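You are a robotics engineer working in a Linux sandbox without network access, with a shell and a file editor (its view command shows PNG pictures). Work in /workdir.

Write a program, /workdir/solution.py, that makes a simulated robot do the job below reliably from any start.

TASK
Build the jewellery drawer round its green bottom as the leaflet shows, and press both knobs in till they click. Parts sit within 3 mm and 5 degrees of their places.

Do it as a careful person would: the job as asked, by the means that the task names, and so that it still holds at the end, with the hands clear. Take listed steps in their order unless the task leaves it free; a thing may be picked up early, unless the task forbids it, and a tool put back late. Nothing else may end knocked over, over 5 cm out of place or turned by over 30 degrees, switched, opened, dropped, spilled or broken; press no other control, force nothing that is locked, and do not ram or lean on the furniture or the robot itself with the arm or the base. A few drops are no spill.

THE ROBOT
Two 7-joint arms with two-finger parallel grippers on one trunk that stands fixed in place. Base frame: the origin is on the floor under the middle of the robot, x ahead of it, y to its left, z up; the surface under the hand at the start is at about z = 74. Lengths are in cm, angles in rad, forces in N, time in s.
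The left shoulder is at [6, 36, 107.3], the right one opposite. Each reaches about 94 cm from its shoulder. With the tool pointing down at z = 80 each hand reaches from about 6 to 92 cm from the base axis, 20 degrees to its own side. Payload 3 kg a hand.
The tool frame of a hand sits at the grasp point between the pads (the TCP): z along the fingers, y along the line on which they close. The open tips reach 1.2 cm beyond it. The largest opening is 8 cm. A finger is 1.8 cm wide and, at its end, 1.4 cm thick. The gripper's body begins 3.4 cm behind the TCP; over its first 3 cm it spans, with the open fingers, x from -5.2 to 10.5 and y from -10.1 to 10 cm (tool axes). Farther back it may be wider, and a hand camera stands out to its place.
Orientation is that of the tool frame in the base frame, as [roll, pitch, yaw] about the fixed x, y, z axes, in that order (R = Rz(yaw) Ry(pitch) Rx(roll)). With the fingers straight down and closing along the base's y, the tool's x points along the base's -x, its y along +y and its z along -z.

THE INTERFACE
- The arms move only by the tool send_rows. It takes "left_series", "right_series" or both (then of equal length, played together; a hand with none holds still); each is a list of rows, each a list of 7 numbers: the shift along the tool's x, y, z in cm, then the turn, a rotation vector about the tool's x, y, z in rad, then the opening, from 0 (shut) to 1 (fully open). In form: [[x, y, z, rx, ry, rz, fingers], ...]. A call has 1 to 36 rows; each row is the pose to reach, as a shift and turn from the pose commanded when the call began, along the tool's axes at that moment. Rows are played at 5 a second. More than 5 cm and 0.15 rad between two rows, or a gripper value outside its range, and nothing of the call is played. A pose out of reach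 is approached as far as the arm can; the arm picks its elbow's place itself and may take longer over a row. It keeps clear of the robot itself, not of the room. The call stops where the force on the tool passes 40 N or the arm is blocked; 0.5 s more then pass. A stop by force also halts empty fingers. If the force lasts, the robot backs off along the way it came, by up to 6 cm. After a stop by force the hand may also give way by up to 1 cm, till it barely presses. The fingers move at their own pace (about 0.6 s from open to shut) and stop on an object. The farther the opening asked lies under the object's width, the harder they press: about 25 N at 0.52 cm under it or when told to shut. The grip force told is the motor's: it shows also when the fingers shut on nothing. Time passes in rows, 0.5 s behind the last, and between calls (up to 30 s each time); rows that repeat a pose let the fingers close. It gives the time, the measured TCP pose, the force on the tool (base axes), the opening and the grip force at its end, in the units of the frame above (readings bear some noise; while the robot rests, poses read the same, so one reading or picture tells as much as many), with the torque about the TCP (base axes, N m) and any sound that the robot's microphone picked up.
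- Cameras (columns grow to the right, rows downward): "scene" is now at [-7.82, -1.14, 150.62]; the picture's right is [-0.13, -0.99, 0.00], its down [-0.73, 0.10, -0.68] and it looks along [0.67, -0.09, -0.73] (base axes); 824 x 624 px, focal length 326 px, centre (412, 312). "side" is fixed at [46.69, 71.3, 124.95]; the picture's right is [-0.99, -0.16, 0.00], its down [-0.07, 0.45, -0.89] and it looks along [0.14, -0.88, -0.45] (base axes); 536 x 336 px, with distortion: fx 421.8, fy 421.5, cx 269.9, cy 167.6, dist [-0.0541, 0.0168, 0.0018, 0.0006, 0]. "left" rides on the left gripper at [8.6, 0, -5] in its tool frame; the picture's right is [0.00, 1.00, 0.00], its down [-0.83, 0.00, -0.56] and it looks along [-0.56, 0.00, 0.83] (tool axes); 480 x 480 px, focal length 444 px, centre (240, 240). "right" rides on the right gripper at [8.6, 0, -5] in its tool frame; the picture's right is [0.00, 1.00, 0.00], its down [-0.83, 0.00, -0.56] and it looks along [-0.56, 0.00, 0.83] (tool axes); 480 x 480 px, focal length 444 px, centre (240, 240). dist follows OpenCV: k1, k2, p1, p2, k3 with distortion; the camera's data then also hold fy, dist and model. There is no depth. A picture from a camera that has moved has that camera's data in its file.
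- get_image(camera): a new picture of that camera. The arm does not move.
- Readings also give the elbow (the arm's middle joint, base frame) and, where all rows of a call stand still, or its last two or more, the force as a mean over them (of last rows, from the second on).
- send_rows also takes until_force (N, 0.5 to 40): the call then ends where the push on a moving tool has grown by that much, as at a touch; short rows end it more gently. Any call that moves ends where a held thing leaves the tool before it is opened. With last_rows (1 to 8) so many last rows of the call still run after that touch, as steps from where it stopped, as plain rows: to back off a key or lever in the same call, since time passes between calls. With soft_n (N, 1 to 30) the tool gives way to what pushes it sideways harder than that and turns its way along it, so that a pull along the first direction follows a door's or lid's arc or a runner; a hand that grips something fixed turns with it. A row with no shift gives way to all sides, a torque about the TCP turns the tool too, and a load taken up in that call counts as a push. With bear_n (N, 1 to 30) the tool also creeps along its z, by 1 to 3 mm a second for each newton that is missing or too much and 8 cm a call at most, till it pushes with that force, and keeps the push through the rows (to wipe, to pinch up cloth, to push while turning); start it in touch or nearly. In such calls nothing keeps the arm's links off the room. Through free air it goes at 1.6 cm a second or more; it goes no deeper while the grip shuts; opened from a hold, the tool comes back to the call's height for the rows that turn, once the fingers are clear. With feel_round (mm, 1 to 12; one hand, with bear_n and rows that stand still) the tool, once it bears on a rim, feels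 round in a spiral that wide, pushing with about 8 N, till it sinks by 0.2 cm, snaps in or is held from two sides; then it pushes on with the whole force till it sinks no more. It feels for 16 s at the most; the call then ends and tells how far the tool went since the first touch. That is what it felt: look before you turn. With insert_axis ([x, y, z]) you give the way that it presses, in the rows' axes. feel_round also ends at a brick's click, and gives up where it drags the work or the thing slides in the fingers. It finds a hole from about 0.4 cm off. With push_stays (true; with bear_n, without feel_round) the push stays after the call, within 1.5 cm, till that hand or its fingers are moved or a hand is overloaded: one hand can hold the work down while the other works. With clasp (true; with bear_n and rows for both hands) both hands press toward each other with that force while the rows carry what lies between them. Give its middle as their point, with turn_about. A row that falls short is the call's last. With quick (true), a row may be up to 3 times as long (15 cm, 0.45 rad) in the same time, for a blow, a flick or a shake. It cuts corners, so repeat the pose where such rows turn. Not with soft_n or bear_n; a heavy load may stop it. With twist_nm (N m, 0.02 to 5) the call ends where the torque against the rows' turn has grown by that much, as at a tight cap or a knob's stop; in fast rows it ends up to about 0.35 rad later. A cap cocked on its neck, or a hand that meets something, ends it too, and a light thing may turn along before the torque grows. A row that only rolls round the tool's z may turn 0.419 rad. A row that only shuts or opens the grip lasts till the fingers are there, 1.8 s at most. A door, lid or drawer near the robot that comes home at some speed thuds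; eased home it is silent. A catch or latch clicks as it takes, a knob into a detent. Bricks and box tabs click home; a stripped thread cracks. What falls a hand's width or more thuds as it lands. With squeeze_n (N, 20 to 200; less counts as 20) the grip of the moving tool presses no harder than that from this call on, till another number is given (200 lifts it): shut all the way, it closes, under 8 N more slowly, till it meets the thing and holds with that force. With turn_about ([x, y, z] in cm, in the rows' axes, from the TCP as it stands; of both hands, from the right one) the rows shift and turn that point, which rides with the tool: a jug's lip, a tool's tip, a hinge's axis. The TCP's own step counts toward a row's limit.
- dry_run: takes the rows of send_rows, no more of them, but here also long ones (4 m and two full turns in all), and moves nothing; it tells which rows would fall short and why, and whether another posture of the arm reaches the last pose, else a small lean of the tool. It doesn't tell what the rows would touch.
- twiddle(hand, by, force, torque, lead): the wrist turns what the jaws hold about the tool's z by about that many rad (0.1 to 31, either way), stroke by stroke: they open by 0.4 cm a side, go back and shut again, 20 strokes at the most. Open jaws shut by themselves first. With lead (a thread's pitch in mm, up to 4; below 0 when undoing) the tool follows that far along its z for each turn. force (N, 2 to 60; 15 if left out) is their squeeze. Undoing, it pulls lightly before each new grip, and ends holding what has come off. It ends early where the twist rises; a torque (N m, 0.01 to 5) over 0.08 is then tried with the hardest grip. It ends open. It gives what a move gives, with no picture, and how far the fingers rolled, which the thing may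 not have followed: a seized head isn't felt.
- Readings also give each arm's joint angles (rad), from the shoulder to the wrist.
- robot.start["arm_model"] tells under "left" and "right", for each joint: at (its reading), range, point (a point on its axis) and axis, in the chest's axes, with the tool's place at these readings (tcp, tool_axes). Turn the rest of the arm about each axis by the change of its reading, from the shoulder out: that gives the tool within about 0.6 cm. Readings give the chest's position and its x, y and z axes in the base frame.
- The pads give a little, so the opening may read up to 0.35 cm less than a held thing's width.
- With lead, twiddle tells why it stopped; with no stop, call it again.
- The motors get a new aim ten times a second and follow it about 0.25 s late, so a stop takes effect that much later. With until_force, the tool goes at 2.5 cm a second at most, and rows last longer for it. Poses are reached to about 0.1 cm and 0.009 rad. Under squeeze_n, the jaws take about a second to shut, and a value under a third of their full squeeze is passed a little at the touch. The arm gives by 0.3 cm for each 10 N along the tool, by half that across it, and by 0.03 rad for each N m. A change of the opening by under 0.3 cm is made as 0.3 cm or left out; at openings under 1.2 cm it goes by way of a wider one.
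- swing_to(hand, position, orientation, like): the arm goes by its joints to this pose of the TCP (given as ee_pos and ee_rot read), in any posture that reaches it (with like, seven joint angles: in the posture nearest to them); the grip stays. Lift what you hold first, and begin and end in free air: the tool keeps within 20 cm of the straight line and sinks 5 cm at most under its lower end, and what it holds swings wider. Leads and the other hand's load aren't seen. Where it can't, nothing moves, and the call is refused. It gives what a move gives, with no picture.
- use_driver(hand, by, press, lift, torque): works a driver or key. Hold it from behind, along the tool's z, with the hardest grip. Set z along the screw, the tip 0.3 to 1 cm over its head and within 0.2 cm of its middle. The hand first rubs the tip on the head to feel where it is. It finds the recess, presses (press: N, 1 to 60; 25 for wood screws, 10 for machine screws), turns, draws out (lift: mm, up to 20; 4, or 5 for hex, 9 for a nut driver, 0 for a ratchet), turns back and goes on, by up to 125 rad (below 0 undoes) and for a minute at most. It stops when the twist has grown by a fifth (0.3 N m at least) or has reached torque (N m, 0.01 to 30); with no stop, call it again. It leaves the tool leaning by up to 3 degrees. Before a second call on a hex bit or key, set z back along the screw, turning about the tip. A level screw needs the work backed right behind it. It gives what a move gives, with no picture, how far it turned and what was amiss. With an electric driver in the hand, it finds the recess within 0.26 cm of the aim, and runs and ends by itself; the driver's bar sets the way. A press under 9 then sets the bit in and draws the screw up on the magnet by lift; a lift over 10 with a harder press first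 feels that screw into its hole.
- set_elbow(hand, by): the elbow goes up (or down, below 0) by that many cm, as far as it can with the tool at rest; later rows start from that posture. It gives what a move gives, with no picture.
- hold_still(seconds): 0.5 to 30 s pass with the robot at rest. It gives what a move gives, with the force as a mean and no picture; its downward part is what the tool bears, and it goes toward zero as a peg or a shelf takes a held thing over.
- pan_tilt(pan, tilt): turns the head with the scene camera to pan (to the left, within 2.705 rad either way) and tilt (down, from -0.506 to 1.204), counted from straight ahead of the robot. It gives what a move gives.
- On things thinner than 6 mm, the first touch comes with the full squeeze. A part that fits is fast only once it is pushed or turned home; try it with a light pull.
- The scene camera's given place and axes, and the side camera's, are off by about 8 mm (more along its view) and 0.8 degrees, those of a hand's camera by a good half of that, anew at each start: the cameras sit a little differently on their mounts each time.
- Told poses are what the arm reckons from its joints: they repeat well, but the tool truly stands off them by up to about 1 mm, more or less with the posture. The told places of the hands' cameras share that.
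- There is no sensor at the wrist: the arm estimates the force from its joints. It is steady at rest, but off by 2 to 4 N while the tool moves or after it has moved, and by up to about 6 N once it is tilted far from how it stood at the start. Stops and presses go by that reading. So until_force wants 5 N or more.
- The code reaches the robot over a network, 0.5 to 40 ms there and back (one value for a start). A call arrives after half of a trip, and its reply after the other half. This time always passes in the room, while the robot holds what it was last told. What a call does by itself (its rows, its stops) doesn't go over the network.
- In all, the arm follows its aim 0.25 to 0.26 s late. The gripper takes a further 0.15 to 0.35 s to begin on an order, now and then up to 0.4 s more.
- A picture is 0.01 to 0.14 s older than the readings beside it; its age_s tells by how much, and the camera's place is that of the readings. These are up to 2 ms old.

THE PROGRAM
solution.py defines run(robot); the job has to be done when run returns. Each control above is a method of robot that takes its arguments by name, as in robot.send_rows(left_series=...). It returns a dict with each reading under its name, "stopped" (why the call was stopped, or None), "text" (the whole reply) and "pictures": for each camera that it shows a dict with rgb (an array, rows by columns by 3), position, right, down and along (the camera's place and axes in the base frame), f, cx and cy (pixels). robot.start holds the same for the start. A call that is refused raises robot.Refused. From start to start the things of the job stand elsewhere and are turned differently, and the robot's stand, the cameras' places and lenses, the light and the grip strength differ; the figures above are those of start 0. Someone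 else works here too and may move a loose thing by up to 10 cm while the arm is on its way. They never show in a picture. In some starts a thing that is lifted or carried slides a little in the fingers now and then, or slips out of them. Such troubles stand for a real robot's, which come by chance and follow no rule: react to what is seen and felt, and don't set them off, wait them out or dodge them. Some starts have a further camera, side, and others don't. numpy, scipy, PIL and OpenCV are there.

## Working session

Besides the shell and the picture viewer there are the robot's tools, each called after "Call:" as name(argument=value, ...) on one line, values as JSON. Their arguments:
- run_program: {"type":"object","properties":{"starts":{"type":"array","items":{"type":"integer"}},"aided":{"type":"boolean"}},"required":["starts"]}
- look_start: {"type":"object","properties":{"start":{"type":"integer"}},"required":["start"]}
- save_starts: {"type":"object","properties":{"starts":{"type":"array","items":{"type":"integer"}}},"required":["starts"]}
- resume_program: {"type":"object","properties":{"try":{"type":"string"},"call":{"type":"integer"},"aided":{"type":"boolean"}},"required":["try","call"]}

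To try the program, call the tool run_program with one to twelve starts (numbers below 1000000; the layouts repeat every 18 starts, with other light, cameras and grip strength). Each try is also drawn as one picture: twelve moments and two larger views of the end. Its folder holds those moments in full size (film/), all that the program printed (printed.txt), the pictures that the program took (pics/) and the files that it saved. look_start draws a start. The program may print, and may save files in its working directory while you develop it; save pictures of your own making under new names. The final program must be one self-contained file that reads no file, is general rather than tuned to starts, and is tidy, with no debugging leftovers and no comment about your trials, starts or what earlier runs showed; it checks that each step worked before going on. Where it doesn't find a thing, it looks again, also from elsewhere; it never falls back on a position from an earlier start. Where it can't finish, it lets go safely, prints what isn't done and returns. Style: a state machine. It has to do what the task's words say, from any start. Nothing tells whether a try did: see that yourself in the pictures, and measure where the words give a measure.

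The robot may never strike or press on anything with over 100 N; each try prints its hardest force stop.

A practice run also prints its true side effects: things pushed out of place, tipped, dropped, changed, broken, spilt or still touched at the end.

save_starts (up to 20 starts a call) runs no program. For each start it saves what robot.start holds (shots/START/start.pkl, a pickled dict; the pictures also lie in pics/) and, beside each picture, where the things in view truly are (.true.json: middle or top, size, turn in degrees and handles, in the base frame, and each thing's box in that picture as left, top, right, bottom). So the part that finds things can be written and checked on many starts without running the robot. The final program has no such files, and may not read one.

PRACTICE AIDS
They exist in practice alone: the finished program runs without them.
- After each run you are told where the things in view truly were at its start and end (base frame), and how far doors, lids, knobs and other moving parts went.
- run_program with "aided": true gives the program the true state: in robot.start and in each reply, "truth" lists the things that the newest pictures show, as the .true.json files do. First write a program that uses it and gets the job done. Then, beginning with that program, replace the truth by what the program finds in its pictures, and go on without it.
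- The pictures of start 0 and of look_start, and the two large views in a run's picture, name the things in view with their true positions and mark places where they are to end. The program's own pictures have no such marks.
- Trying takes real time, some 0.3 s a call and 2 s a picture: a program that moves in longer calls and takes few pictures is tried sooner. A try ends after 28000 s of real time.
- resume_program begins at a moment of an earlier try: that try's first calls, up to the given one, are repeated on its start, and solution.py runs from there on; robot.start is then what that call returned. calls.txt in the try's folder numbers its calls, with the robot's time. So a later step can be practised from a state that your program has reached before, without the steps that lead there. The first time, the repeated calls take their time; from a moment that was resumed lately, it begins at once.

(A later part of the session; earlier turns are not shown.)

```bash
cd /workdir; cat dev/p0*.py dev/p1*.py
```

```text
"""Builds the jewellery drawer round its green bottom, in the order of the leaflet.

Every part has a solid model. The hand cameras are calibrated on a first survey, the models are
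found in the survey by colour and then fitted to the edges in close pictures: on the table, in
the fingers and in the drawer. A state machine fetches, fits and checks one part after another.

Lengths are in cm, angles in rad, forces in N; poses are 4 x 4 matrices.
"""
import collections
import functools
import itertools
import re
from dataclasses import dataclass, field, replace

import cv2
import numpy as np
from scipy import ndimage
from scipy.linalg import eigvalsh
from scipy.optimize import least_squares, linprog
from scipy.spatial import ConvexHull, cKDTree
from scipy.spatial.transform import Rotation

TABLE = 74.0
X, Y, Z = np.eye(3)


class Trouble(Exception):
    """A step did not work out; the text says what was seen or felt."""


# ------------------------------------------------------------------------------------------ poses

def pose_of(position=(0, 0, 0), turn=(0, 0, 0)):
    pose = np.eye(4)
    pose[:3, :3] = Rotation.from_rotvec(turn).as_matrix()
    pose[:3, 3] = position
    return pose


def shift(x=0.0, y=0.0, z=0.0):
    return pose_of((x, y, z))


def spin(axis, angle):
    return pose_of(turn=np.multiply(axis, angle))


def inverse(pose):
    return np.linalg.inv(pose)


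def carry(pose, points):
    return np.asarray(points) @ pose[:3, :3].T + pose[:3, 3]


def turn_of(pose):
    return Rotation.from_matrix(pose[:3, :3]).as_rotvec()


def yaw_of(pose):
    return np.arctan2(pose[1, 0], pose[0, 0])


def wrap(angle):
    return (angle + np.pi) % (2 * np.pi) - np.pi


def norm(vectors):
    return np.linalg.norm(vectors, axis=-1)


def unit(vectors):
    return vectors / np.maximum(norm(vectors), 1e-9)[..., None]


def apart(first, second):
    """Distance and angle between two poses."""
    step = inverse(first) @ second
    return norm(step[:3, 3]), norm(turn_of(step))


def nudged(pose, step, centre):
    """The pose after a shift (step[:3]) and a turn (step[3:]) about a centre."""
    return pose_of(centre + step[:3], step[3:]) @ pose_of(-centre) @ pose


DOWN = spin(Y, np.pi)

# ----------------------------------------------------------------------------------------- shapes

COLOURS = {  # ranges of redness, blueness and brightness, of surfaces that face upward
    "mat": ((-0.06, 0.06), (-0.03, 0.04), (-0.8, 0.5)),
    "green": ((-0.2, 0.05), (-0.22, -0.11), (-0.8, 0.05)),
    "wood": ((0.2, 0.43), (-0.27, -0.08), (0.54, 1.2)),
    "tan": ((0.35, 0.44), (-0.3, -0.23), (0.25, 0.55)),
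    "brown": ((0.48, 0.62), (-0.25, -0.12), (-0.35, 0.2)),
    "orange": ((0.56, 0.71), (-0.44, -0.3), (-0.05, 0.42)),
    "red": ((0.6, 1.3), (0.0, 0.18), (-0.7, 0.35)),
    "white": ((0.18, 0.36), (-0.1, 0.04), (0.0, 1.1)),
    "black": ((0.1, 0.5), (-0.18, 0.15), (-3.0, -0.75)),
}
TINTS = {  # the same, of surfaces in any light
    "green": ((-0.2, 0.1), (-0.25, -0.05), (-4, 2)),
    "wood": ((0.15, 0.52), (-0.33, -0.07), (-4, 2)),
    "tan": ((0.3, 0.52), (-0.36, -0.12), (-4, 2)),
    "brown": ((0.45, 0.7), (-0.34, -0.07), (-4, 0.6)),
    "orange": ((0.57, 0.8), (-0.52, -0.18), (-4, 2)),
    "red": ((0.4, 1.3), (-0.02, 0.2), (-4, 2)),
    "white": ((-1, 1), (-1, 1), (-4, 2)),
    "black": ((0.05, 0.5), (-0.25, 0.1), (-4, -0.4)),
}


class Hull:
    """A convex solid."""

    def __init__(self, corners):
        self.corners = np.array(corners, float)
        planes = ConvexHull(self.corners).equations
        planes = planes[np.unique(planes.round(4) + 0.0, axis=0, return_index=True)[1]]
        self.normals, self.limits = planes[:, :3], -planes[:, 3]

    def distance(self, points):
        """How far points lie outside (roughly so off the edges); below zero they are inside."""
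        return (points @ self.normals.T - self.limits).max(-1)

    def span(self, points, ways, grow=0.0):
        """Where the lines points + t * ways enter and leave the solid."""
        rate = ways @ self.normals.T
        rate = np.where(np.abs(rate) < 1e-9, 1e-9, rate)
        meet = (self.limits + grow - points @ self.normals.T) / rate
        return np.where(rate < 0, meet, -np.inf).max(-1), np.where(rate > 0, meet, np.inf).min(-1)

    def moved(self, pose):
        return Hull(carry(pose, self.corners))


def box(x, y, z):
    """A block; each extent is a (low, high) pair or a half width."""
    return Hull(list(itertools.product(*[e if np.ndim(e) else (-e, e) for e in (x, y, z)])))


def loft(*sections):
    """The solid through level outlines, each given as (points, height)."""
    return Hull([(x, y, height) for outline, height in sections for x, y in outline])


def ring(radius, half_x=0.0, half_y=0.0):
    """A circle, or a rectangle with round corners."""
    angles = (np.arange(16) + 0.5) * np.pi / 8
    return [(radius * np.cos(a) + half_x * np.sign(np.cos(a)),
             radius * np.sin(a) + half_y * np.sign(np.sin(a))) for a in angles]


def turned(*profile):
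    """A round solid through (diameter, height) pairs."""
    return loft(*[(ring(0.505 * diameter), height) for diameter, height in profile])


def dovetail(neck, wide, depth, low=0.8, high=5.0):
    """A tapered dovetail with its neck at y = 0, widening toward +y."""
    def outline(less):
        return [(s * (w - less) / 2, y) for s in (-1, 1)
                for w, y in ((neck - (wide - neck) * 0.04 / depth, -0.04), (wide, depth))]
    return loft((outline(0.22), low), (outline(0.0), high))


def facing(hull, x, y, angle):
    return hull.moved(shift(x, y) @ spin(Z, angle))


class Shape:
    """Convex solids less convex cuts; painted names the solids that have the colour, if not all."""

    def __init__(self, solids, cuts=(), colour="wood", bevel=0.0, painted=None):
        self.solids, self.cuts, self.colour, self.bevel = list(solids), list(cuts), colour, bevel
        self.painted = painted or self.solids
        self.corners = np.vstack([solid.corners for solid in self.solids])
        self.low, self.high = self.corners.min(0), self.corners.max(0)
        self.middle, self.size = (self.low + self.high) / 2, self.high - self.low
        self.bounds = box(*zip(self.low, self.high))

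    def distance(self, points):
        return np.min([solid.distance(points) for solid in self.solids], axis=0)

    def contains(self, points):
        inside = self.distance(points) < 0
        for cut in self.cuts:
            inside &= cut.distance(points) > 0
        return inside

    def hides(self, points, eye):
        """Which of the points cannot be seen from the eye through this shape."""
        ways = unit(eye - points)
        enter, leave = self.bounds.span(points, ways)
        near = np.flatnonzero((leave > enter) & (leave > 0) & (enter < norm(eye - points)))
        hidden = np.zeros(len(points), bool)
        if len(near):
            hollows = [cut.span(points[near], ways[near], 0.01) for cut in self.cuts]
            for solid in self.solids:
                enter, leave = solid.span(points[near], ways[near], -0.005)
                enter = np.maximum(enter, 0.0)
                struck = leave - enter > 0.03
                for start, end in hollows:
                    struck &= (start > enter) | (end < leave)
                hidden[near] |= struck
        return hidden

    def skin(self):
        """Points spread over the bounding block."""
        return wire([self.bounds], 0.7)

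    def filling(self):
        """Points spread through the inside."""
        points = np.random.default_rng(0).uniform(self.low, self.high, (400, 3))
        return points[self.contains(points)]

    def edges(self):
        """Rows of [point, tangent, normals of its two faces, their widths lost to a bevel]."""
        faces = [(normal, limit, hull) for hull in self.solids + self.cuts
                 for normal, limit in zip(hull.normals, hull.limits)]
        quarters = np.array([(-1, -1), (-1, 1), (1, -1), (1, 1)])
        spacing = np.clip(self.size.max() / 30, 0.12, 0.35)
        rows = []
        for (first, limit1, hull1), (second, limit2, hull2) in itertools.combinations(faces, 2):
            if abs(first @ second) > 0.998:
                continue
            tangent = unit(np.cross(first, second))
            dual = np.linalg.inv([first, second, tangent])
            origin = dual @ [limit1, limit2, 0]
            starts, ends = zip(*[hull.span(origin, tangent, 1e-4) for hull in (hull1, hull2)])
            length = min(ends) - max(starts)
            if length < 0.1:
                continue
            count = int(max(np.ceil(length / spacing), min(4, length / 0.09)))
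            points = origin + np.outer(max(starts) + length * (np.arange(count) + 0.5) / count, tangent)
            filled = self.contains(points[:, None] + 0.008 * unit(quarters @ dual.T[:2]))
            for point, fill in zip(points, filled):
                if fill.sum() in (1, 3):
                    ridge = fill.sum() == 1
                    signs = -quarters[fill.argmax()] if ridge else quarters[fill.argmin()]
                    normals = [signs[0] * first, signs[1] * second]
                    bevel = self.bevel * (hull1 is hull2 is self.solids[0])
                    rows.append([point, tangent, *normals, *np.multiply(normals, bevel)])
        return np.array(rows)

    def tints(self):
        """For each edge, the lowest and highest hues that the surface beside it may have."""
        painted = np.min([solid.distance(self.edges[:, 0]) for solid in self.painted], axis=0) < 0.01
        return np.where(painted[:, None], np.ravel(TINTS[self.colour], "F"), np.ravel(TINTS["wood"], "F"))


def make_face():
    cuts = [box(9.7, (0.4, 1), (-1, 0.55))]
    for side in (-1, 1):
        cuts += [facing(dovetail(0.66, 0.98, 0.72, high=5.02), 9.8 * side, 0.8, np.pi),
                 facing(dovetail(0.64, 0.88, 0.52, high=5.02), 5.8 * side, -0.8, 0)]
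        cuts += [facing(cut, 3.2 * side, 0.8, np.pi) for cut in GROOVE]
    return Shape([box(11.3, 0.8, (0, 5))], cuts, "brown", 0.08)


def make_side(inward):
    turn = inward * np.pi / 2
    cuts = [box((0.1 * inward, inward), (-7.0, 5.62), (-1, 0.55)),
            facing(dovetail(0.64, 0.88, 0.52, high=5.02), 0.5 * inward, 5.7, turn)]
    cuts += [facing(cut, 0.5 * inward, -0.7, turn) for cut in GROOVE]
    tail = facing(dovetail(0.6, 0.96, 0.75), 0, -6.55, np.pi)
    return Shape([box(0.5, (-6.55, 7.3), (0, 5)), tail], cuts, "wood", 0.06)


def make_end():
    cuts = [box(9.3, (-1, -0.1), (-1, 0.55))]
    cuts += [facing(cut, u, -0.5, 0) for u in (-3.2, 3.2) for cut in GROOVE]
    tails = [facing(dovetail(0.6, 0.86, 0.55), 9.25 * side, 0, -side * np.pi / 2) for side in (-1, 1)]
    return Shape([box(9.25, 0.5, (0, 5))] + tails, cuts, "wood", 0.06)


def make_roll():
    arch = [(0.9 * np.cos(a), 1.8 + 0.9 * np.sin(a)) for a in np.linspace(0, np.pi, 9)]
    section = arch + [(-0.9, 0), (0.9, 0)]
    return Shape([Hull([(x, y, z) for x in (-2.85, 2.85) for y, z in section])], colour="red")


def make_pillow():
    rounded = [(ring(0.7 * np.cos(a), 0.6, 1.75), 2.95 + 0.7 * np.sin(a)) for a in (0, 0.45, 0.9, 1.35)]
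    cushion = loft((ring(0.7, 0.6, 1.75), 0.3), *rounded)
    return Shape([cushion, box(2.85, 2.75, (0, 0.4))], colour="red", painted=[cushion])


def make_bottom():
    felt = box(9.25, 5.85, (0.4, 0.52))
    return Shape([felt, box(9.65, 6.25, (0, 0.5))], colour="green", painted=[felt])


def make_leaflet():
    def prism(*section):
        return Hull([(x, y, z) for x in (-21.2, 21.2) for y, z in section])
    return Shape([prism((0, 0), (15.2, 26.4), (26, 0))], colour="white",
                 painted=[prism((0, 0), (4, 7), (4, 0))])


def make_pull():
    outline = [(side * x, y) for side in (-1, 1) for x, y in ((0.6, -1), (0.8, -0.6), (0.3, 0.5))]
    tail = facing(dovetail(0.6, 0.84, 0.5, low=0, high=4.2), 0, 0.5, 0)
    return Shape([loft((outline, 0), (outline, 4.2)), tail])


def make_fingers(gap):
    """The fingers in the tool frame, two solids each."""
    def section(side, half, thick, depth):
        return [(x, side * (gap / 2 + y)) for x in (-half, half) for y in (0, thick)], depth
    return [loft(*[section(side, *size) for size in sizes]) for side in (-1, 1)
            for sizes in ([(0.65, 1.4, 1.15), (0.9, 1.4, 0.85), (0.9, 1.4, -0.6)],
                          [(0.9, 1.4, -0.55), (1.05, 2.5, -2.2), (1.05, 2.6, -3.4)])]


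def wire(solids, spacing):
    """Points along all lines between the corners of each solid."""
    lines = [np.linspace(a, b, 2 + int(norm(b - a) / spacing))
             for solid in solids for a, b in itertools.combinations(solid.corners, 2)]
    points = np.vstack(lines)
    return points[np.unique(np.rint(points * 2 / spacing), axis=0, return_index=True)[1]]


PALM = [Hull([(s * x, y, -h) for s in (-1, 1) for x, h in ((1.85, 3.4), (2.3, 4.5), (2.3, 10.5))
              for y in (-10.2, 10.2)]),
        Hull([(x, y, -h) for x, h in ((9.4, 4.9), (10.6, 6.5), (7, 4.9), (2, 6), (2, 9), (9, 8.5))
              for y in (-1.4, 1.4)]),
        box((-5.2, -2), 1.6, (-8, -4.5))]
WRIST = [box(4.5, 4.5, (-14, -10)), box(6, 6, (-28, -14))]


@functools.lru_cache(maxsize=None)
def hand_points(gap):
    """Points all over the hand in the tool frame, and the room that each of them needs."""
    groups = [wire(make_fingers(gap), 0.35), wire(PALM, 0.9), wire(WRIST, 2.5)]
    return np.vstack(groups), np.repeat([0.08, 0.35, 1.0], [len(group) for group in groups])


GROOVE = [box(0.34, (-0.1, 0.33), (0.3, 5.1))]
SHAPES = {
    "bottom": make_bottom(),
    "face": make_face(),
    "left side": make_side(1),
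    "right side": make_side(-1),
    "end": make_end(),
    "long divider": Shape([box(9.6, 0.3, (0, 2.5))],
                          [box((u - 0.34, u + 0.34), 1, (1.25, 3)) for u in (-3.2, 3.2)], "orange", 0.05),
    "short divider": Shape([box(0.3, 6.2, (0, 2.5))], [box(1, 0.34, (-1, 1.25))], "orange", 0.05),
    "roll": make_roll(),
    "pillow": make_pillow(),
    "cover": Shape([box(3.3, 2.75, (0.6, 1.0)), box(2.825, 2.725, (0, 0.7))], [turned((0.65, -1), (0.65, 2))]),
    "knob": Shape([turned((1.05, 0.76), (1.3, 0.98), (1.3, 1.87)), turned((1.05, 0.6), (1.05, 0.78)),
                   turned((0.35, 0), (0.55, 0.1), (0.55, 0.62))], colour="black"),
    "pull": make_pull(),
    "stand": Shape([box(4, 1.5, (0, 1.15))],
                   [box((x - 0.37, x + 0.37), 0.37, (0.3, 2)) for x in (-2.5, 2.5)], "tan"),
    "leaflet": make_leaflet(),
}


@dataclass(eq=False)
class Thing:
    """A steady thing rests flat at a known height; lift is how much higher the pictures have put it."""
    kind: str
    pose: np.ndarray
    shape: Shape = None
    steady: bool = True
    lift: float = 0.0

    def __post_init__(self):
        self.shape = self.shape or SHAPES[self.kind]

    @property
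    def middle(self):
        return carry(self.pose, self.shape.middle)

    def distance(self, points):
        return self.shape.distance(carry(inverse(self.pose), points))

    def overlap(self, other):
        """The share of this thing that lies inside another."""
        return np.mean(other.distance(carry(self.pose, self.shape.filling)) < 0)


def room(points, scene, margins=0.0):
    """The least distance from points to the things of a scene, less each point's margin."""
    least = 4.0
    margins = np.broadcast_to(margins, len(points))
    for thing in scene:
        local = carry(inverse(thing.pose), points)
        near = (abs(local - thing.shape.middle) - thing.shape.size / 2).max(1) - margins < least
        if near.any():
            least = min(least, (thing.shape.distance(local[near]) - margins[near]).min())
    return least


def hand_room(tool, gap, scene):
    """How much room the hand has to spare at a pose; below zero it would touch something."""
    points, margins = hand_points(round(min(gap, 8), 1))
    points = carry(tool, points)
    return min(room(points, scene, margins), (points[:, 2] - margins).min() + 0.1 - TABLE)
```

```bash
cd /workdir; cat dev/p2*.py
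```

```text
# ----------------------------------------------------------------------------------------- vision

HUES = np.array([[1, -1, 0], [0, -1, 1], [1 / 3] * 3], np.float32).T


def likeness(hues, low, high):
    """How well hues keep within their ranges, from 0 to 1."""
    beyond = np.maximum(np.maximum(low - hues, hues - high), 0) / np.float32([0.05, 0.03, 0.08])
    return np.exp(-0.5 * (beyond * beyond).sum(-1))


def sample(image, pixels):
    """The image's values at an array of pixel positions."""
    flat = np.asarray(pixels, np.float32).reshape(-1, 2)
    padded = np.vstack([flat, np.zeros((-len(flat) % 1024, 2), np.float32)]).reshape(-1, 1024, 2)
    values = cv2.remap(image, padded, None, cv2.INTER_LINEAR, borderMode=cv2.BORDER_REPLICATE)
    return values.reshape(-1, *image.shape[2:])[:len(flat)].reshape(*pixels.shape[:-1], *image.shape[2:])


class View:
    """A picture of a hand camera, with the place that it was taken from."""

    def __init__(self, picture, arm):
        self.arm, self.tool, self.told = arm, arm.pose, told_pose(picture)
        self.rgb = np.ascontiguousarray(picture["rgb"], np.uint8)
        self.focal = picture["f"]
        self.centre = np.array([picture["cx"], picture["cy"]]) - 0.5
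        self.fingers = Thing("fingers", arm.pose, Shape(make_fingers(arm.gap)))
        self.load = self.fingers

    @property
    def camera(self):
        return self.told @ self.arm.correction

    def smooth(self):
        return cv2.GaussianBlur(self.rgb.astype(np.float32), (0, 0), 0.7)

    def project(self, points):
        """Pixel positions and depths of points."""
        local = carry(inverse(self.camera), points)
        depth = np.maximum(local[..., 2], 1e-3)
        return self.centre + self.focal * local[..., :2] / depth[..., None], depth

    def shows(self, pixels, margin=3):
        return ((pixels > margin) & (pixels < np.array(self.rgb.shape[1::-1]) - 1 - margin)).all(-1)

    def clear(self):
        """Mask of the pixels that the fingers leave free."""
        mask = np.ones(self.rgb.shape[:2], np.uint8)
        for solid in self.fingers.shape.solids:
            pixels = self.project(carry(self.tool, solid.corners))[0]
            cv2.fillConvexPoly(mask, cv2.convexHull(pixels.astype(np.int32)), 0)
        return cv2.erode(mask, np.ones((25, 25), np.uint8))

    def hues(self):
        """Redness, blueness and brightness of each pixel, as logarithms relative to the mat."""
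        colours = np.log(self.smooth + 4)
        red, green, blue = colours.transpose(2, 0, 1)
        mat = (green - red > 0.14) & (blue - red > 0.14) & (green - blue < 0.12) & (self.clear > 0)
        if mat.sum() > 8000:
            self.arm.mat = np.median(colours[mat], axis=0)
        return (colours - self.arm.mat.astype(np.float32)) @ HUES

    def likeness(self, colour):
        """How well each pixel fits a colour."""
        low, high = np.array(COLOURS[colour], np.float32).T
        return np.maximum(likeness(self.hues, low, high), (self.smooth[..., 1] > 238) & (high[2] > 1))

    def outline(self, things, scene):
        """The edge points of things that show here: rows of point, tangent, tints and a silhouette flag."""
        eye = self.camera[:3, 3]
        found = []
        for thing in things:
            edges = thing.shape.edges @ thing.pose[:3, :3].T
            point, tangent, first, second, bevel1, bevel2 = edges.transpose(1, 0, 2)
            point = point + thing.pose[:3, 3]
            sight = unit(eye - point)
            front1, front2 = (first * sight).sum(1), (second * sight).sum(1)
            rim = (front1 > 0) != (front2 > 0)
            crease = (front1 > 0) & (front2 > 0) & ((first * second).sum(1) < 0.8)
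            share = np.where(rim, (front1 > 0) == (front1 + front2 > 0), 0.5)[:, None]
            inset = point - share * bevel1 - (1 - share) * bevel2
            keep = (rim | crease) & self.shows(self.project(point)[0]) & (abs((tangent * sight).sum(1)) < 0.97)
            tangent = tangent * np.copysign(1, (np.cross(sight, tangent) * (first + second)).sum(1))[:, None]
            found.append(np.c_[point, inset, tangent, thing.shape.tints, rim][keep])
        found = np.vstack(found)
        for other in {*things, *scene, self.fingers, self.load}:
            back = inverse(other.pose)
            found = found[~other.shape.hides(carry(back, found[:, :3]), carry(back, eye))]
        return found[:, 3:]

    def motion(self, trace):
        """Where edge points show, the way across their edges, and how their shifts move them that way."""
        pixels, depth = self.project(trace[:, :3])
        across = unit(self.project(trace[:, :3] + 0.01 * trace[:, 3:6])[0] - pixels)[:, ::-1] * [1, -1]
        local = np.c_[across, -(across * (pixels - self.centre)).sum(1) / self.focal]
        return pixels, across, (local * (self.focal / depth)[:, None]) @ self.camera[:3, :3].T

    def profiles(self, trace, radius):
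        """From -radius to radius pixels across edge points: slope, contrast and how well the colour suits."""
        pixels, across, _ = self.motion(trace)
        grid = (pixels[:, None, None] + across[:, None, None] * np.arange(-radius - 3, radius + 4)[:, None, None]
                + (across[:, ::-1] * [1, -1])[:, None, None] * np.array([-2.0, 0.0, 2.0])[:, None])
        colours = sample(self.smooth, grid).mean(2)
        slope = norm(colours[:, 4:-2] - colours[:, 2:-4])
        suits = likeness(sample(self.hues, grid).mean(2), trace[:, None, 6:9], trace[:, None, 9:12])
        suits = np.maximum(suits, (colours.max(2) > 245) & (trace[:, 11:12] > 1))
        suits = np.minimum(suits[:, :-6], np.maximum(suits[:, 6:], trace[:, 12:]))
        return slope, slope / (20 + norm(colours[:, 3:-3])), 0.2 + 0.8 * suits


def freedom(shifts, turns, axes=np.eye(4)):
    """The spread of a pose as six twists: two loose shifts and a loose turn, then the tight ones.

    shifts and turns are standard deviations along and about the x, y and z of the given axes.
    """
    twists = np.kron(np.eye(2), axes[:3, :3]) * np.r_[shifts, turns]
    by_shift, by_turn = np.argsort(shifts)[::-1], 3 + np.argsort(turns)[::-1]
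    return twists[:, [*by_shift[:2], by_turn[0], by_shift[2], *by_turn[1:]]]


def resting(place, yaw, height=0.06):
    """The freedom of a thing that stands on a level surface."""
    return freedom((place, place, min(height, 0.9 * place)), (1e-5, 1e-5, yaw))


class Fit:
    """Moves a rigid group of things till its edges lie on those in the views.

    support is the share of the edges that are seen where they should be; weakest is that share
    among the edges that pin down the least certain of the loose shifts.
    """

    CONTRAST = 0.05

    def __init__(self, things, views, spread, scene=()):
        self.things, self.views, self.spread, self.scene = things, views, spread, scene
        self.start = [thing.pose for thing in things]
        self.centre = np.mean([thing.middle for thing in things], axis=0)
        self.support = self.weakest = 0.0
        self.set(np.zeros(6))
        if self.count >= 12:
            self.set(self.search())
            for width in (2.5, 1.6, 1.2, 1.0):
                self.set(self.refine(width), trace=False)

    def set(self, amounts, trace=True):
        before = self.things[0].pose
        self.amounts, self.step = amounts, self.spread @ amounts
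        for thing, start in zip(self.things, self.start):
            thing.pose = nudged(start, self.step, self.centre)
        if trace:
            traces = [(view, view.outline(self.things, self.scene)) for view in self.views]
            self.traces = [pair for pair in traces if len(pair[1])]
            self.count = sum(len(trace) for _, trace in traces)
        else:
            step = self.things[0].pose @ inverse(before)
            for _, trace in self.traces:
                trace[:, :3], trace[:, 3:6] = carry(step, trace[:, :3]), trace[:, 3:6] @ step[:3, :3].T

    def gradient(self, view, trace):
        """How many pixels each edge point moves for each freedom, and for each cm across its edge."""
        motion = view.motion(trace)[2]
        return np.c_[motion, np.cross(trace[:, :3] - self.centre - self.step[:3], motion)] @ self.spread, norm(motion)

    def search(self):
        """Tries a grid over the three loose freedoms."""
        traces = [(view, trace[::max(1, self.count // 500)]) for view, trace in self.traces]
        slopes = np.vstack([self.gradient(view, trace)[0][:, :3] for view, trace in traces])
        ranges = 2.5 * np.percentile(abs(slopes), 95, axis=0)
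        steps = np.clip(np.ceil(ranges / 1.5), 1, 9).astype(int)
        radius = int(min(2.5 * abs(slopes).sum(1).max() + 4, 120))
        _, contrast, suits = np.hstack([view.profiles(trace, radius) for view, trace in traces])
        peaks = suits * (contrast >= ndimage.maximum_filter1d(contrast, 3)) * contrast / (contrast + 2 * self.CONTRAST)
        blur = max(1.2, 0.5 * (ranges / steps).max())
        reach = np.arange(-int(2.5 * blur), int(2.5 * blur) + 1)
        merit = np.max([np.roll(peaks, k, 1) * np.exp(-0.5 * (k / blur) ** 2) for k in reach], axis=0)
        grid = np.array(list(itertools.product(*[np.linspace(-2.5, 2.5, 2 * n + 1) for n in steps])))
        columns = np.clip(np.rint(grid @ slopes.T).astype(int) + radius, 0, 2 * radius)
        scores = merit[np.arange(len(merit)), columns].mean(1) - 0.002 * (grid ** 2).sum(1)
        return np.r_[grid[scores.argmax()], 0, 0, 0]

    def refine(self, width):
        """One robust least-squares step on the edges that lie within some widths."""
        if not self.traces:
            return self.amounts
        gradient, pixels = map(np.concatenate, zip(*[self.gradient(view, trace) for view, trace in self.traces]))
        slope, contrast, suits = np.hstack([view.profiles(trace, 10) for view, trace in self.traces])
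        scale = np.minimum(width * np.maximum(pixels / 30, 1.0), 4.0)
        peak = (slope[:, 1:-1] >= slope[:, :-2]) & (slope[:, 1:-1] > slope[:, 2:])
        nearness = np.exp(-0.5 * (np.arange(-9, 10) / scale[:, None]) ** 2)
        rows, best = np.arange(len(slope)), 1 + (peak * np.sqrt(contrast * suits)[:, 1:-1] * nearness).argmax(1)
        before, top, after = (slope[rows, best + k] for k in (-1, 0, 1))
        offset = best - 10 + np.clip(0.5 * (after - before) / np.maximum(2 * top - before - after, 1e-6), -1, 1)
        strength = contrast[rows, best] ** 2 / (contrast[rows, best] ** 2 + self.CONTRAST ** 2)
        hit = suits[rows, best] * strength * np.exp(-0.5 * (offset / scale) ** 2)
        weighted = gradient.T * hit / (6 * (0.4 ** 2 + (0.012 * pixels) ** 2))
        shifts = gradient[:, :2] / pixels[:, None] / norm(self.spread[:, :2].T)
        self.support = hit.mean()
        self.weakest = eigvalsh(shifts.T * hit @ shifts, shifts.T @ shifts + 0.2 * np.eye(2))[0]
        return self.amounts + np.linalg.solve(np.eye(6) + weighted @ gradient, weighted @ offset - self.amounts)

    def undo(self):
        for thing, start in zip(self.things, self.start):
            thing.pose = start


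def calibrate(arm, views):
    """Finds how the camera truly sits on the hand, from features that the views share."""
    sift, matcher = cv2.SIFT_create(nfeatures=900, contrastThreshold=0.015), cv2.BFMatcher()
    features = []
    for view in views:
        spots, marks = sift.detectAndCompute(cv2.cvtColor(view.rgb, cv2.COLOR_RGB2GRAY), view.clear)
        pixels = np.array([spot.pt for spot in spots]).reshape(-1, 2) - 0.25
        features.append((np.c_[(pixels - view.centre) / view.focal, np.ones(len(spots))], marks))
    pairs = []
    for i, j in itertools.combinations(range(len(views)), 2):
        if min(len(features[i][0]), len(features[j][0])) > 2:
            pairs += [(i, j, *features[i][0][best.queryIdx], *features[j][0][best.trainIdx])
                      for best, next_best in matcher.knnMatch(features[i][1], features[j][1], k=2)
                      if best.distance < 0.72 * next_best.distance]
    if len(pairs) < 60:
        raise Trouble(f"the {arm.name} camera shows too little to be calibrated")
    pairs = np.array(pairs)
    first, second = pairs[:, :2].astype(int).T
    told = np.array([view.told for view in views])

    def misses(values, scale):
        cameras = told @ pose_of(values[:3], values[3:] / 50)
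        ray1 = np.einsum("nij,nj->ni", cameras[first, :3, :3], pairs[:, 2:5])
        ray2 = np.einsum("nij,nj->ni", cameras[second, :3, :3], pairs[:, 5:8])
        base = unit(cameras[first, :3, 3] - cameras[second, :3, 3])
        plane1, plane2 = np.cross(base, ray1), np.cross(base, ray2)
        miss = views[0].focal * (plane1 * ray2).sum(1) / np.hypot(norm(plane1), norm(plane2))
        return np.r_[miss / np.hypot(miss, scale), 0.3 * values]

    values = np.zeros(6)
    for scale in (10, 4, 1.5, 0.8):
        values = least_squares(misses, values, args=(scale,)).x
    arm.correction = pose_of(values[:3], values[3:] / 50)


class Finder:
    """Looks for things in a set of views, by their colour seen from above and then by their edges."""

    CORNER, CELL, CELLS = np.array([22.0, -62.0]), 0.25, (360, 496)

    def __init__(self, views, mat=None):
        self.views, self.layers, self.likenesses = views, {}, {}
        self.mat = self.find_mat() if mat is None else mat

    def layer(self, colour, height):
        """A map of how much a level plane shows a colour, averaged over the views."""
        height = round(height * 3) / 3
        if (colour, height) not in self.layers:
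            cells = np.indices(self.CELLS).transpose(1, 2, 0) * self.CELL + self.CORNER
            points = np.dstack([cells, np.full(self.CELLS, height)]).astype(np.float32)
            if colour not in self.likenesses:
                self.likenesses = {colour: [np.dstack([view.likeness(colour) * view.clear, view.clear])
                                            for view in self.views]}
            total = np.zeros((*self.CELLS, 2), np.float32)
            for view, likeness in zip(self.views, self.likenesses[colour]):
                pixels = view.project(points)[0].astype(np.float32)
                steepness = unit(view.camera[:3, 3] - points)[..., 2:]
                total += cv2.remap(likeness, pixels, None, cv2.INTER_LINEAR) * steepness ** 4
            self.layers[colour, height] = total[..., 0] / np.maximum(total[..., 1], 0.05)
        return self.layers[colour, height]

    def find_mat(self):
        """The outline of the work mat, as a flat solid."""
        labels, count = ndimage.label(ndimage.binary_opening(self.layer("mat", TABLE) > 0.6, iterations=3))
        if not count:
            raise Trouble("the work mat is not in sight")
        cells = np.argwhere(labels == 1 + np.bincount(labels.ravel())[1:].argmax())
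        outline = cv2.boxPoints(cv2.minAreaRect(np.float32(cells * self.CELL + self.CORNER)))
        return loft((outline, 0), (outline, 2 * TABLE))

    def guesses(self, shape, stance, scene, count):
        """The best poses by colour alone, with their scores; the stance tells the way up and the height."""
        tops, rings, centre = top_view(shape, stance)
        level = np.median(tops[:, 2])
        pitch = 1 if np.ptp(tops[:, :2], axis=0).min() < 3 else 2
        seeds = cv2.blur(self.layer(shape.colour, level), (3, 3)) > 0.25
        cells = np.argwhere(seeds[::pitch, ::pitch]) * pitch
        places = np.c_[cells * self.CELL + self.CORNER, np.full(len(cells), level - 0.15)]
        free = self.mat.distance(places) < (3.5 if shape.size.max() < 30 else -10)
        for thing in scene:
            free &= thing.distance(places) > 0
        cells, places = cells[free], places[free]
        yaws = np.arange(0, 2 * np.pi, np.clip(0.3 / norm(tops[:, :2]).max(), 0.025, 0.3))
        scores = np.zeros((len(yaws), len(cells)), np.float32)
        for points, weight in ((tops, 1 / len(tops)), (rings, -1 / len(rings))):
            for x, y, z in points:
                layer = np.pad(self.layer(shape.colour, z), 100)
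                offsets = complex(x, y) * np.exp(1j * yaws) / self.CELL + (100 + 100j)
                flat = np.rint(offsets.real).astype(int) * layer.shape[1] + np.rint(offsets.imag).astype(int)
                scores += weight * layer.ravel()[flat[:, None] + cells @ [layer.shape[1], 1]]
        best, guesses = scores.max(0), []
        while len(guesses) < count and best.max(initial=0) > 0.15:
            k = best.argmax()
            pose = shift(*places[k, :2]) @ spin(Z, yaws[scores[:, k].argmax()]) @ shift(*-centre) @ stance
            guesses.append((best[k], pose))
            best[shape.distance(carry(inverse(pose), places)) < 0.6] = 0
        return guesses

    def find(self, kinds, stance, scene):
        """The best match for any of the kinds, which share one outline, and how sure it is."""
        best, merit = None, 0
        for score, pose in self.guesses(SHAPES[kinds[0]], stance, scene, 3):
            if score > merit:
                under = [*carry(pose, SHAPES[kinds[0]].middle)[:2], TABLE + 0.25]
                if any(other.kind == "bottom" and other.distance(under) < 0 for other in scene):
                    pose = shift(z=0.5) @ pose
                thing, support = best_turn(kinds, pose, self.views, scene)
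                if score * support > merit and all(thing.overlap(other) < 0.3 for other in scene):
                    best, merit = thing, score * support
        return best, merit


def top_view(shape, stance):
    """Points on a shape's coloured top and in a ring round it, about their centre; that centre."""
    solids = [solid.moved(stance) for solid in shape.painted]
    corners = np.vstack([solid.corners[:, :2] for solid in solids])
    low, high = corners.min(0), corners.max(0)
    grid = np.mgrid[low[0] - 1:high[0] + 1:0.11, low[1] - 1:high[1] + 1:0.11].reshape(2, -1).T
    spans = [solid.span(np.c_[grid, np.zeros(len(grid))], Z) for solid in solids]
    heights = np.max([np.where(leave > enter, leave, 0) for enter, leave in spans], axis=0)
    tops = np.c_[grid, heights][heights > 0]
    gaps, nearest = cKDTree(tops[:, :2]).query(grid, distance_upper_bound=0.7)
    around = (gaps > 0.3) & (gaps < 0.7)
    centre, chooser, chosen = (low + high) / 2, np.random.default_rng(0), []
    rings = np.c_[grid[around], tops[nearest[around], 2]]
    for points in (tops, rings[shape.distance(carry(inverse(stance), rings)) > 0]):
        points = points - [*centre, 0]
        odds = 0.1 + (norm(points[:, :2]) / norm(points[:, :2]).max()) ** 8
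        chosen.append(chooser.choice(points, 70, p=odds / odds.sum()))
    return *chosen, centre


def best_turn(kinds, pose, views, scene):
    """Fits the kinds at the turns that look alike; gives the best thing and its edges' support."""
    turns = {"face": 2, "end": 2, "left side": 2, "right side": 2, "pull": 9, "knob": 9}.get(kinds[0], 1)
    fits = []
    for kind, k in itertools.product(kinds, range(turns)):
        shape = SHAPES[kind]
        thing = Thing(kind, nudged(pose, np.r_[0, 0, 0, 2 * np.pi * k / turns * Z], carry(pose, shape.middle)))
        spread = resting(0.2, min(0.5 / shape.size.max(), 0.2), 0.1)
        length = thing.pose[:3, shape.size.argmax()] * [1, 1, 0]
        if norm(length) > 0.5:
            spread[:3, :2] = np.c_[unit(length) * max(0.2, shape.size.max() / 40), np.cross(Z, unit(length)) * 0.2]
        fits.append(Fit([thing], views, spread, scene))
    best = max(fits, key=lambda fit: fit.support)
    return best.things[0], best.support
```

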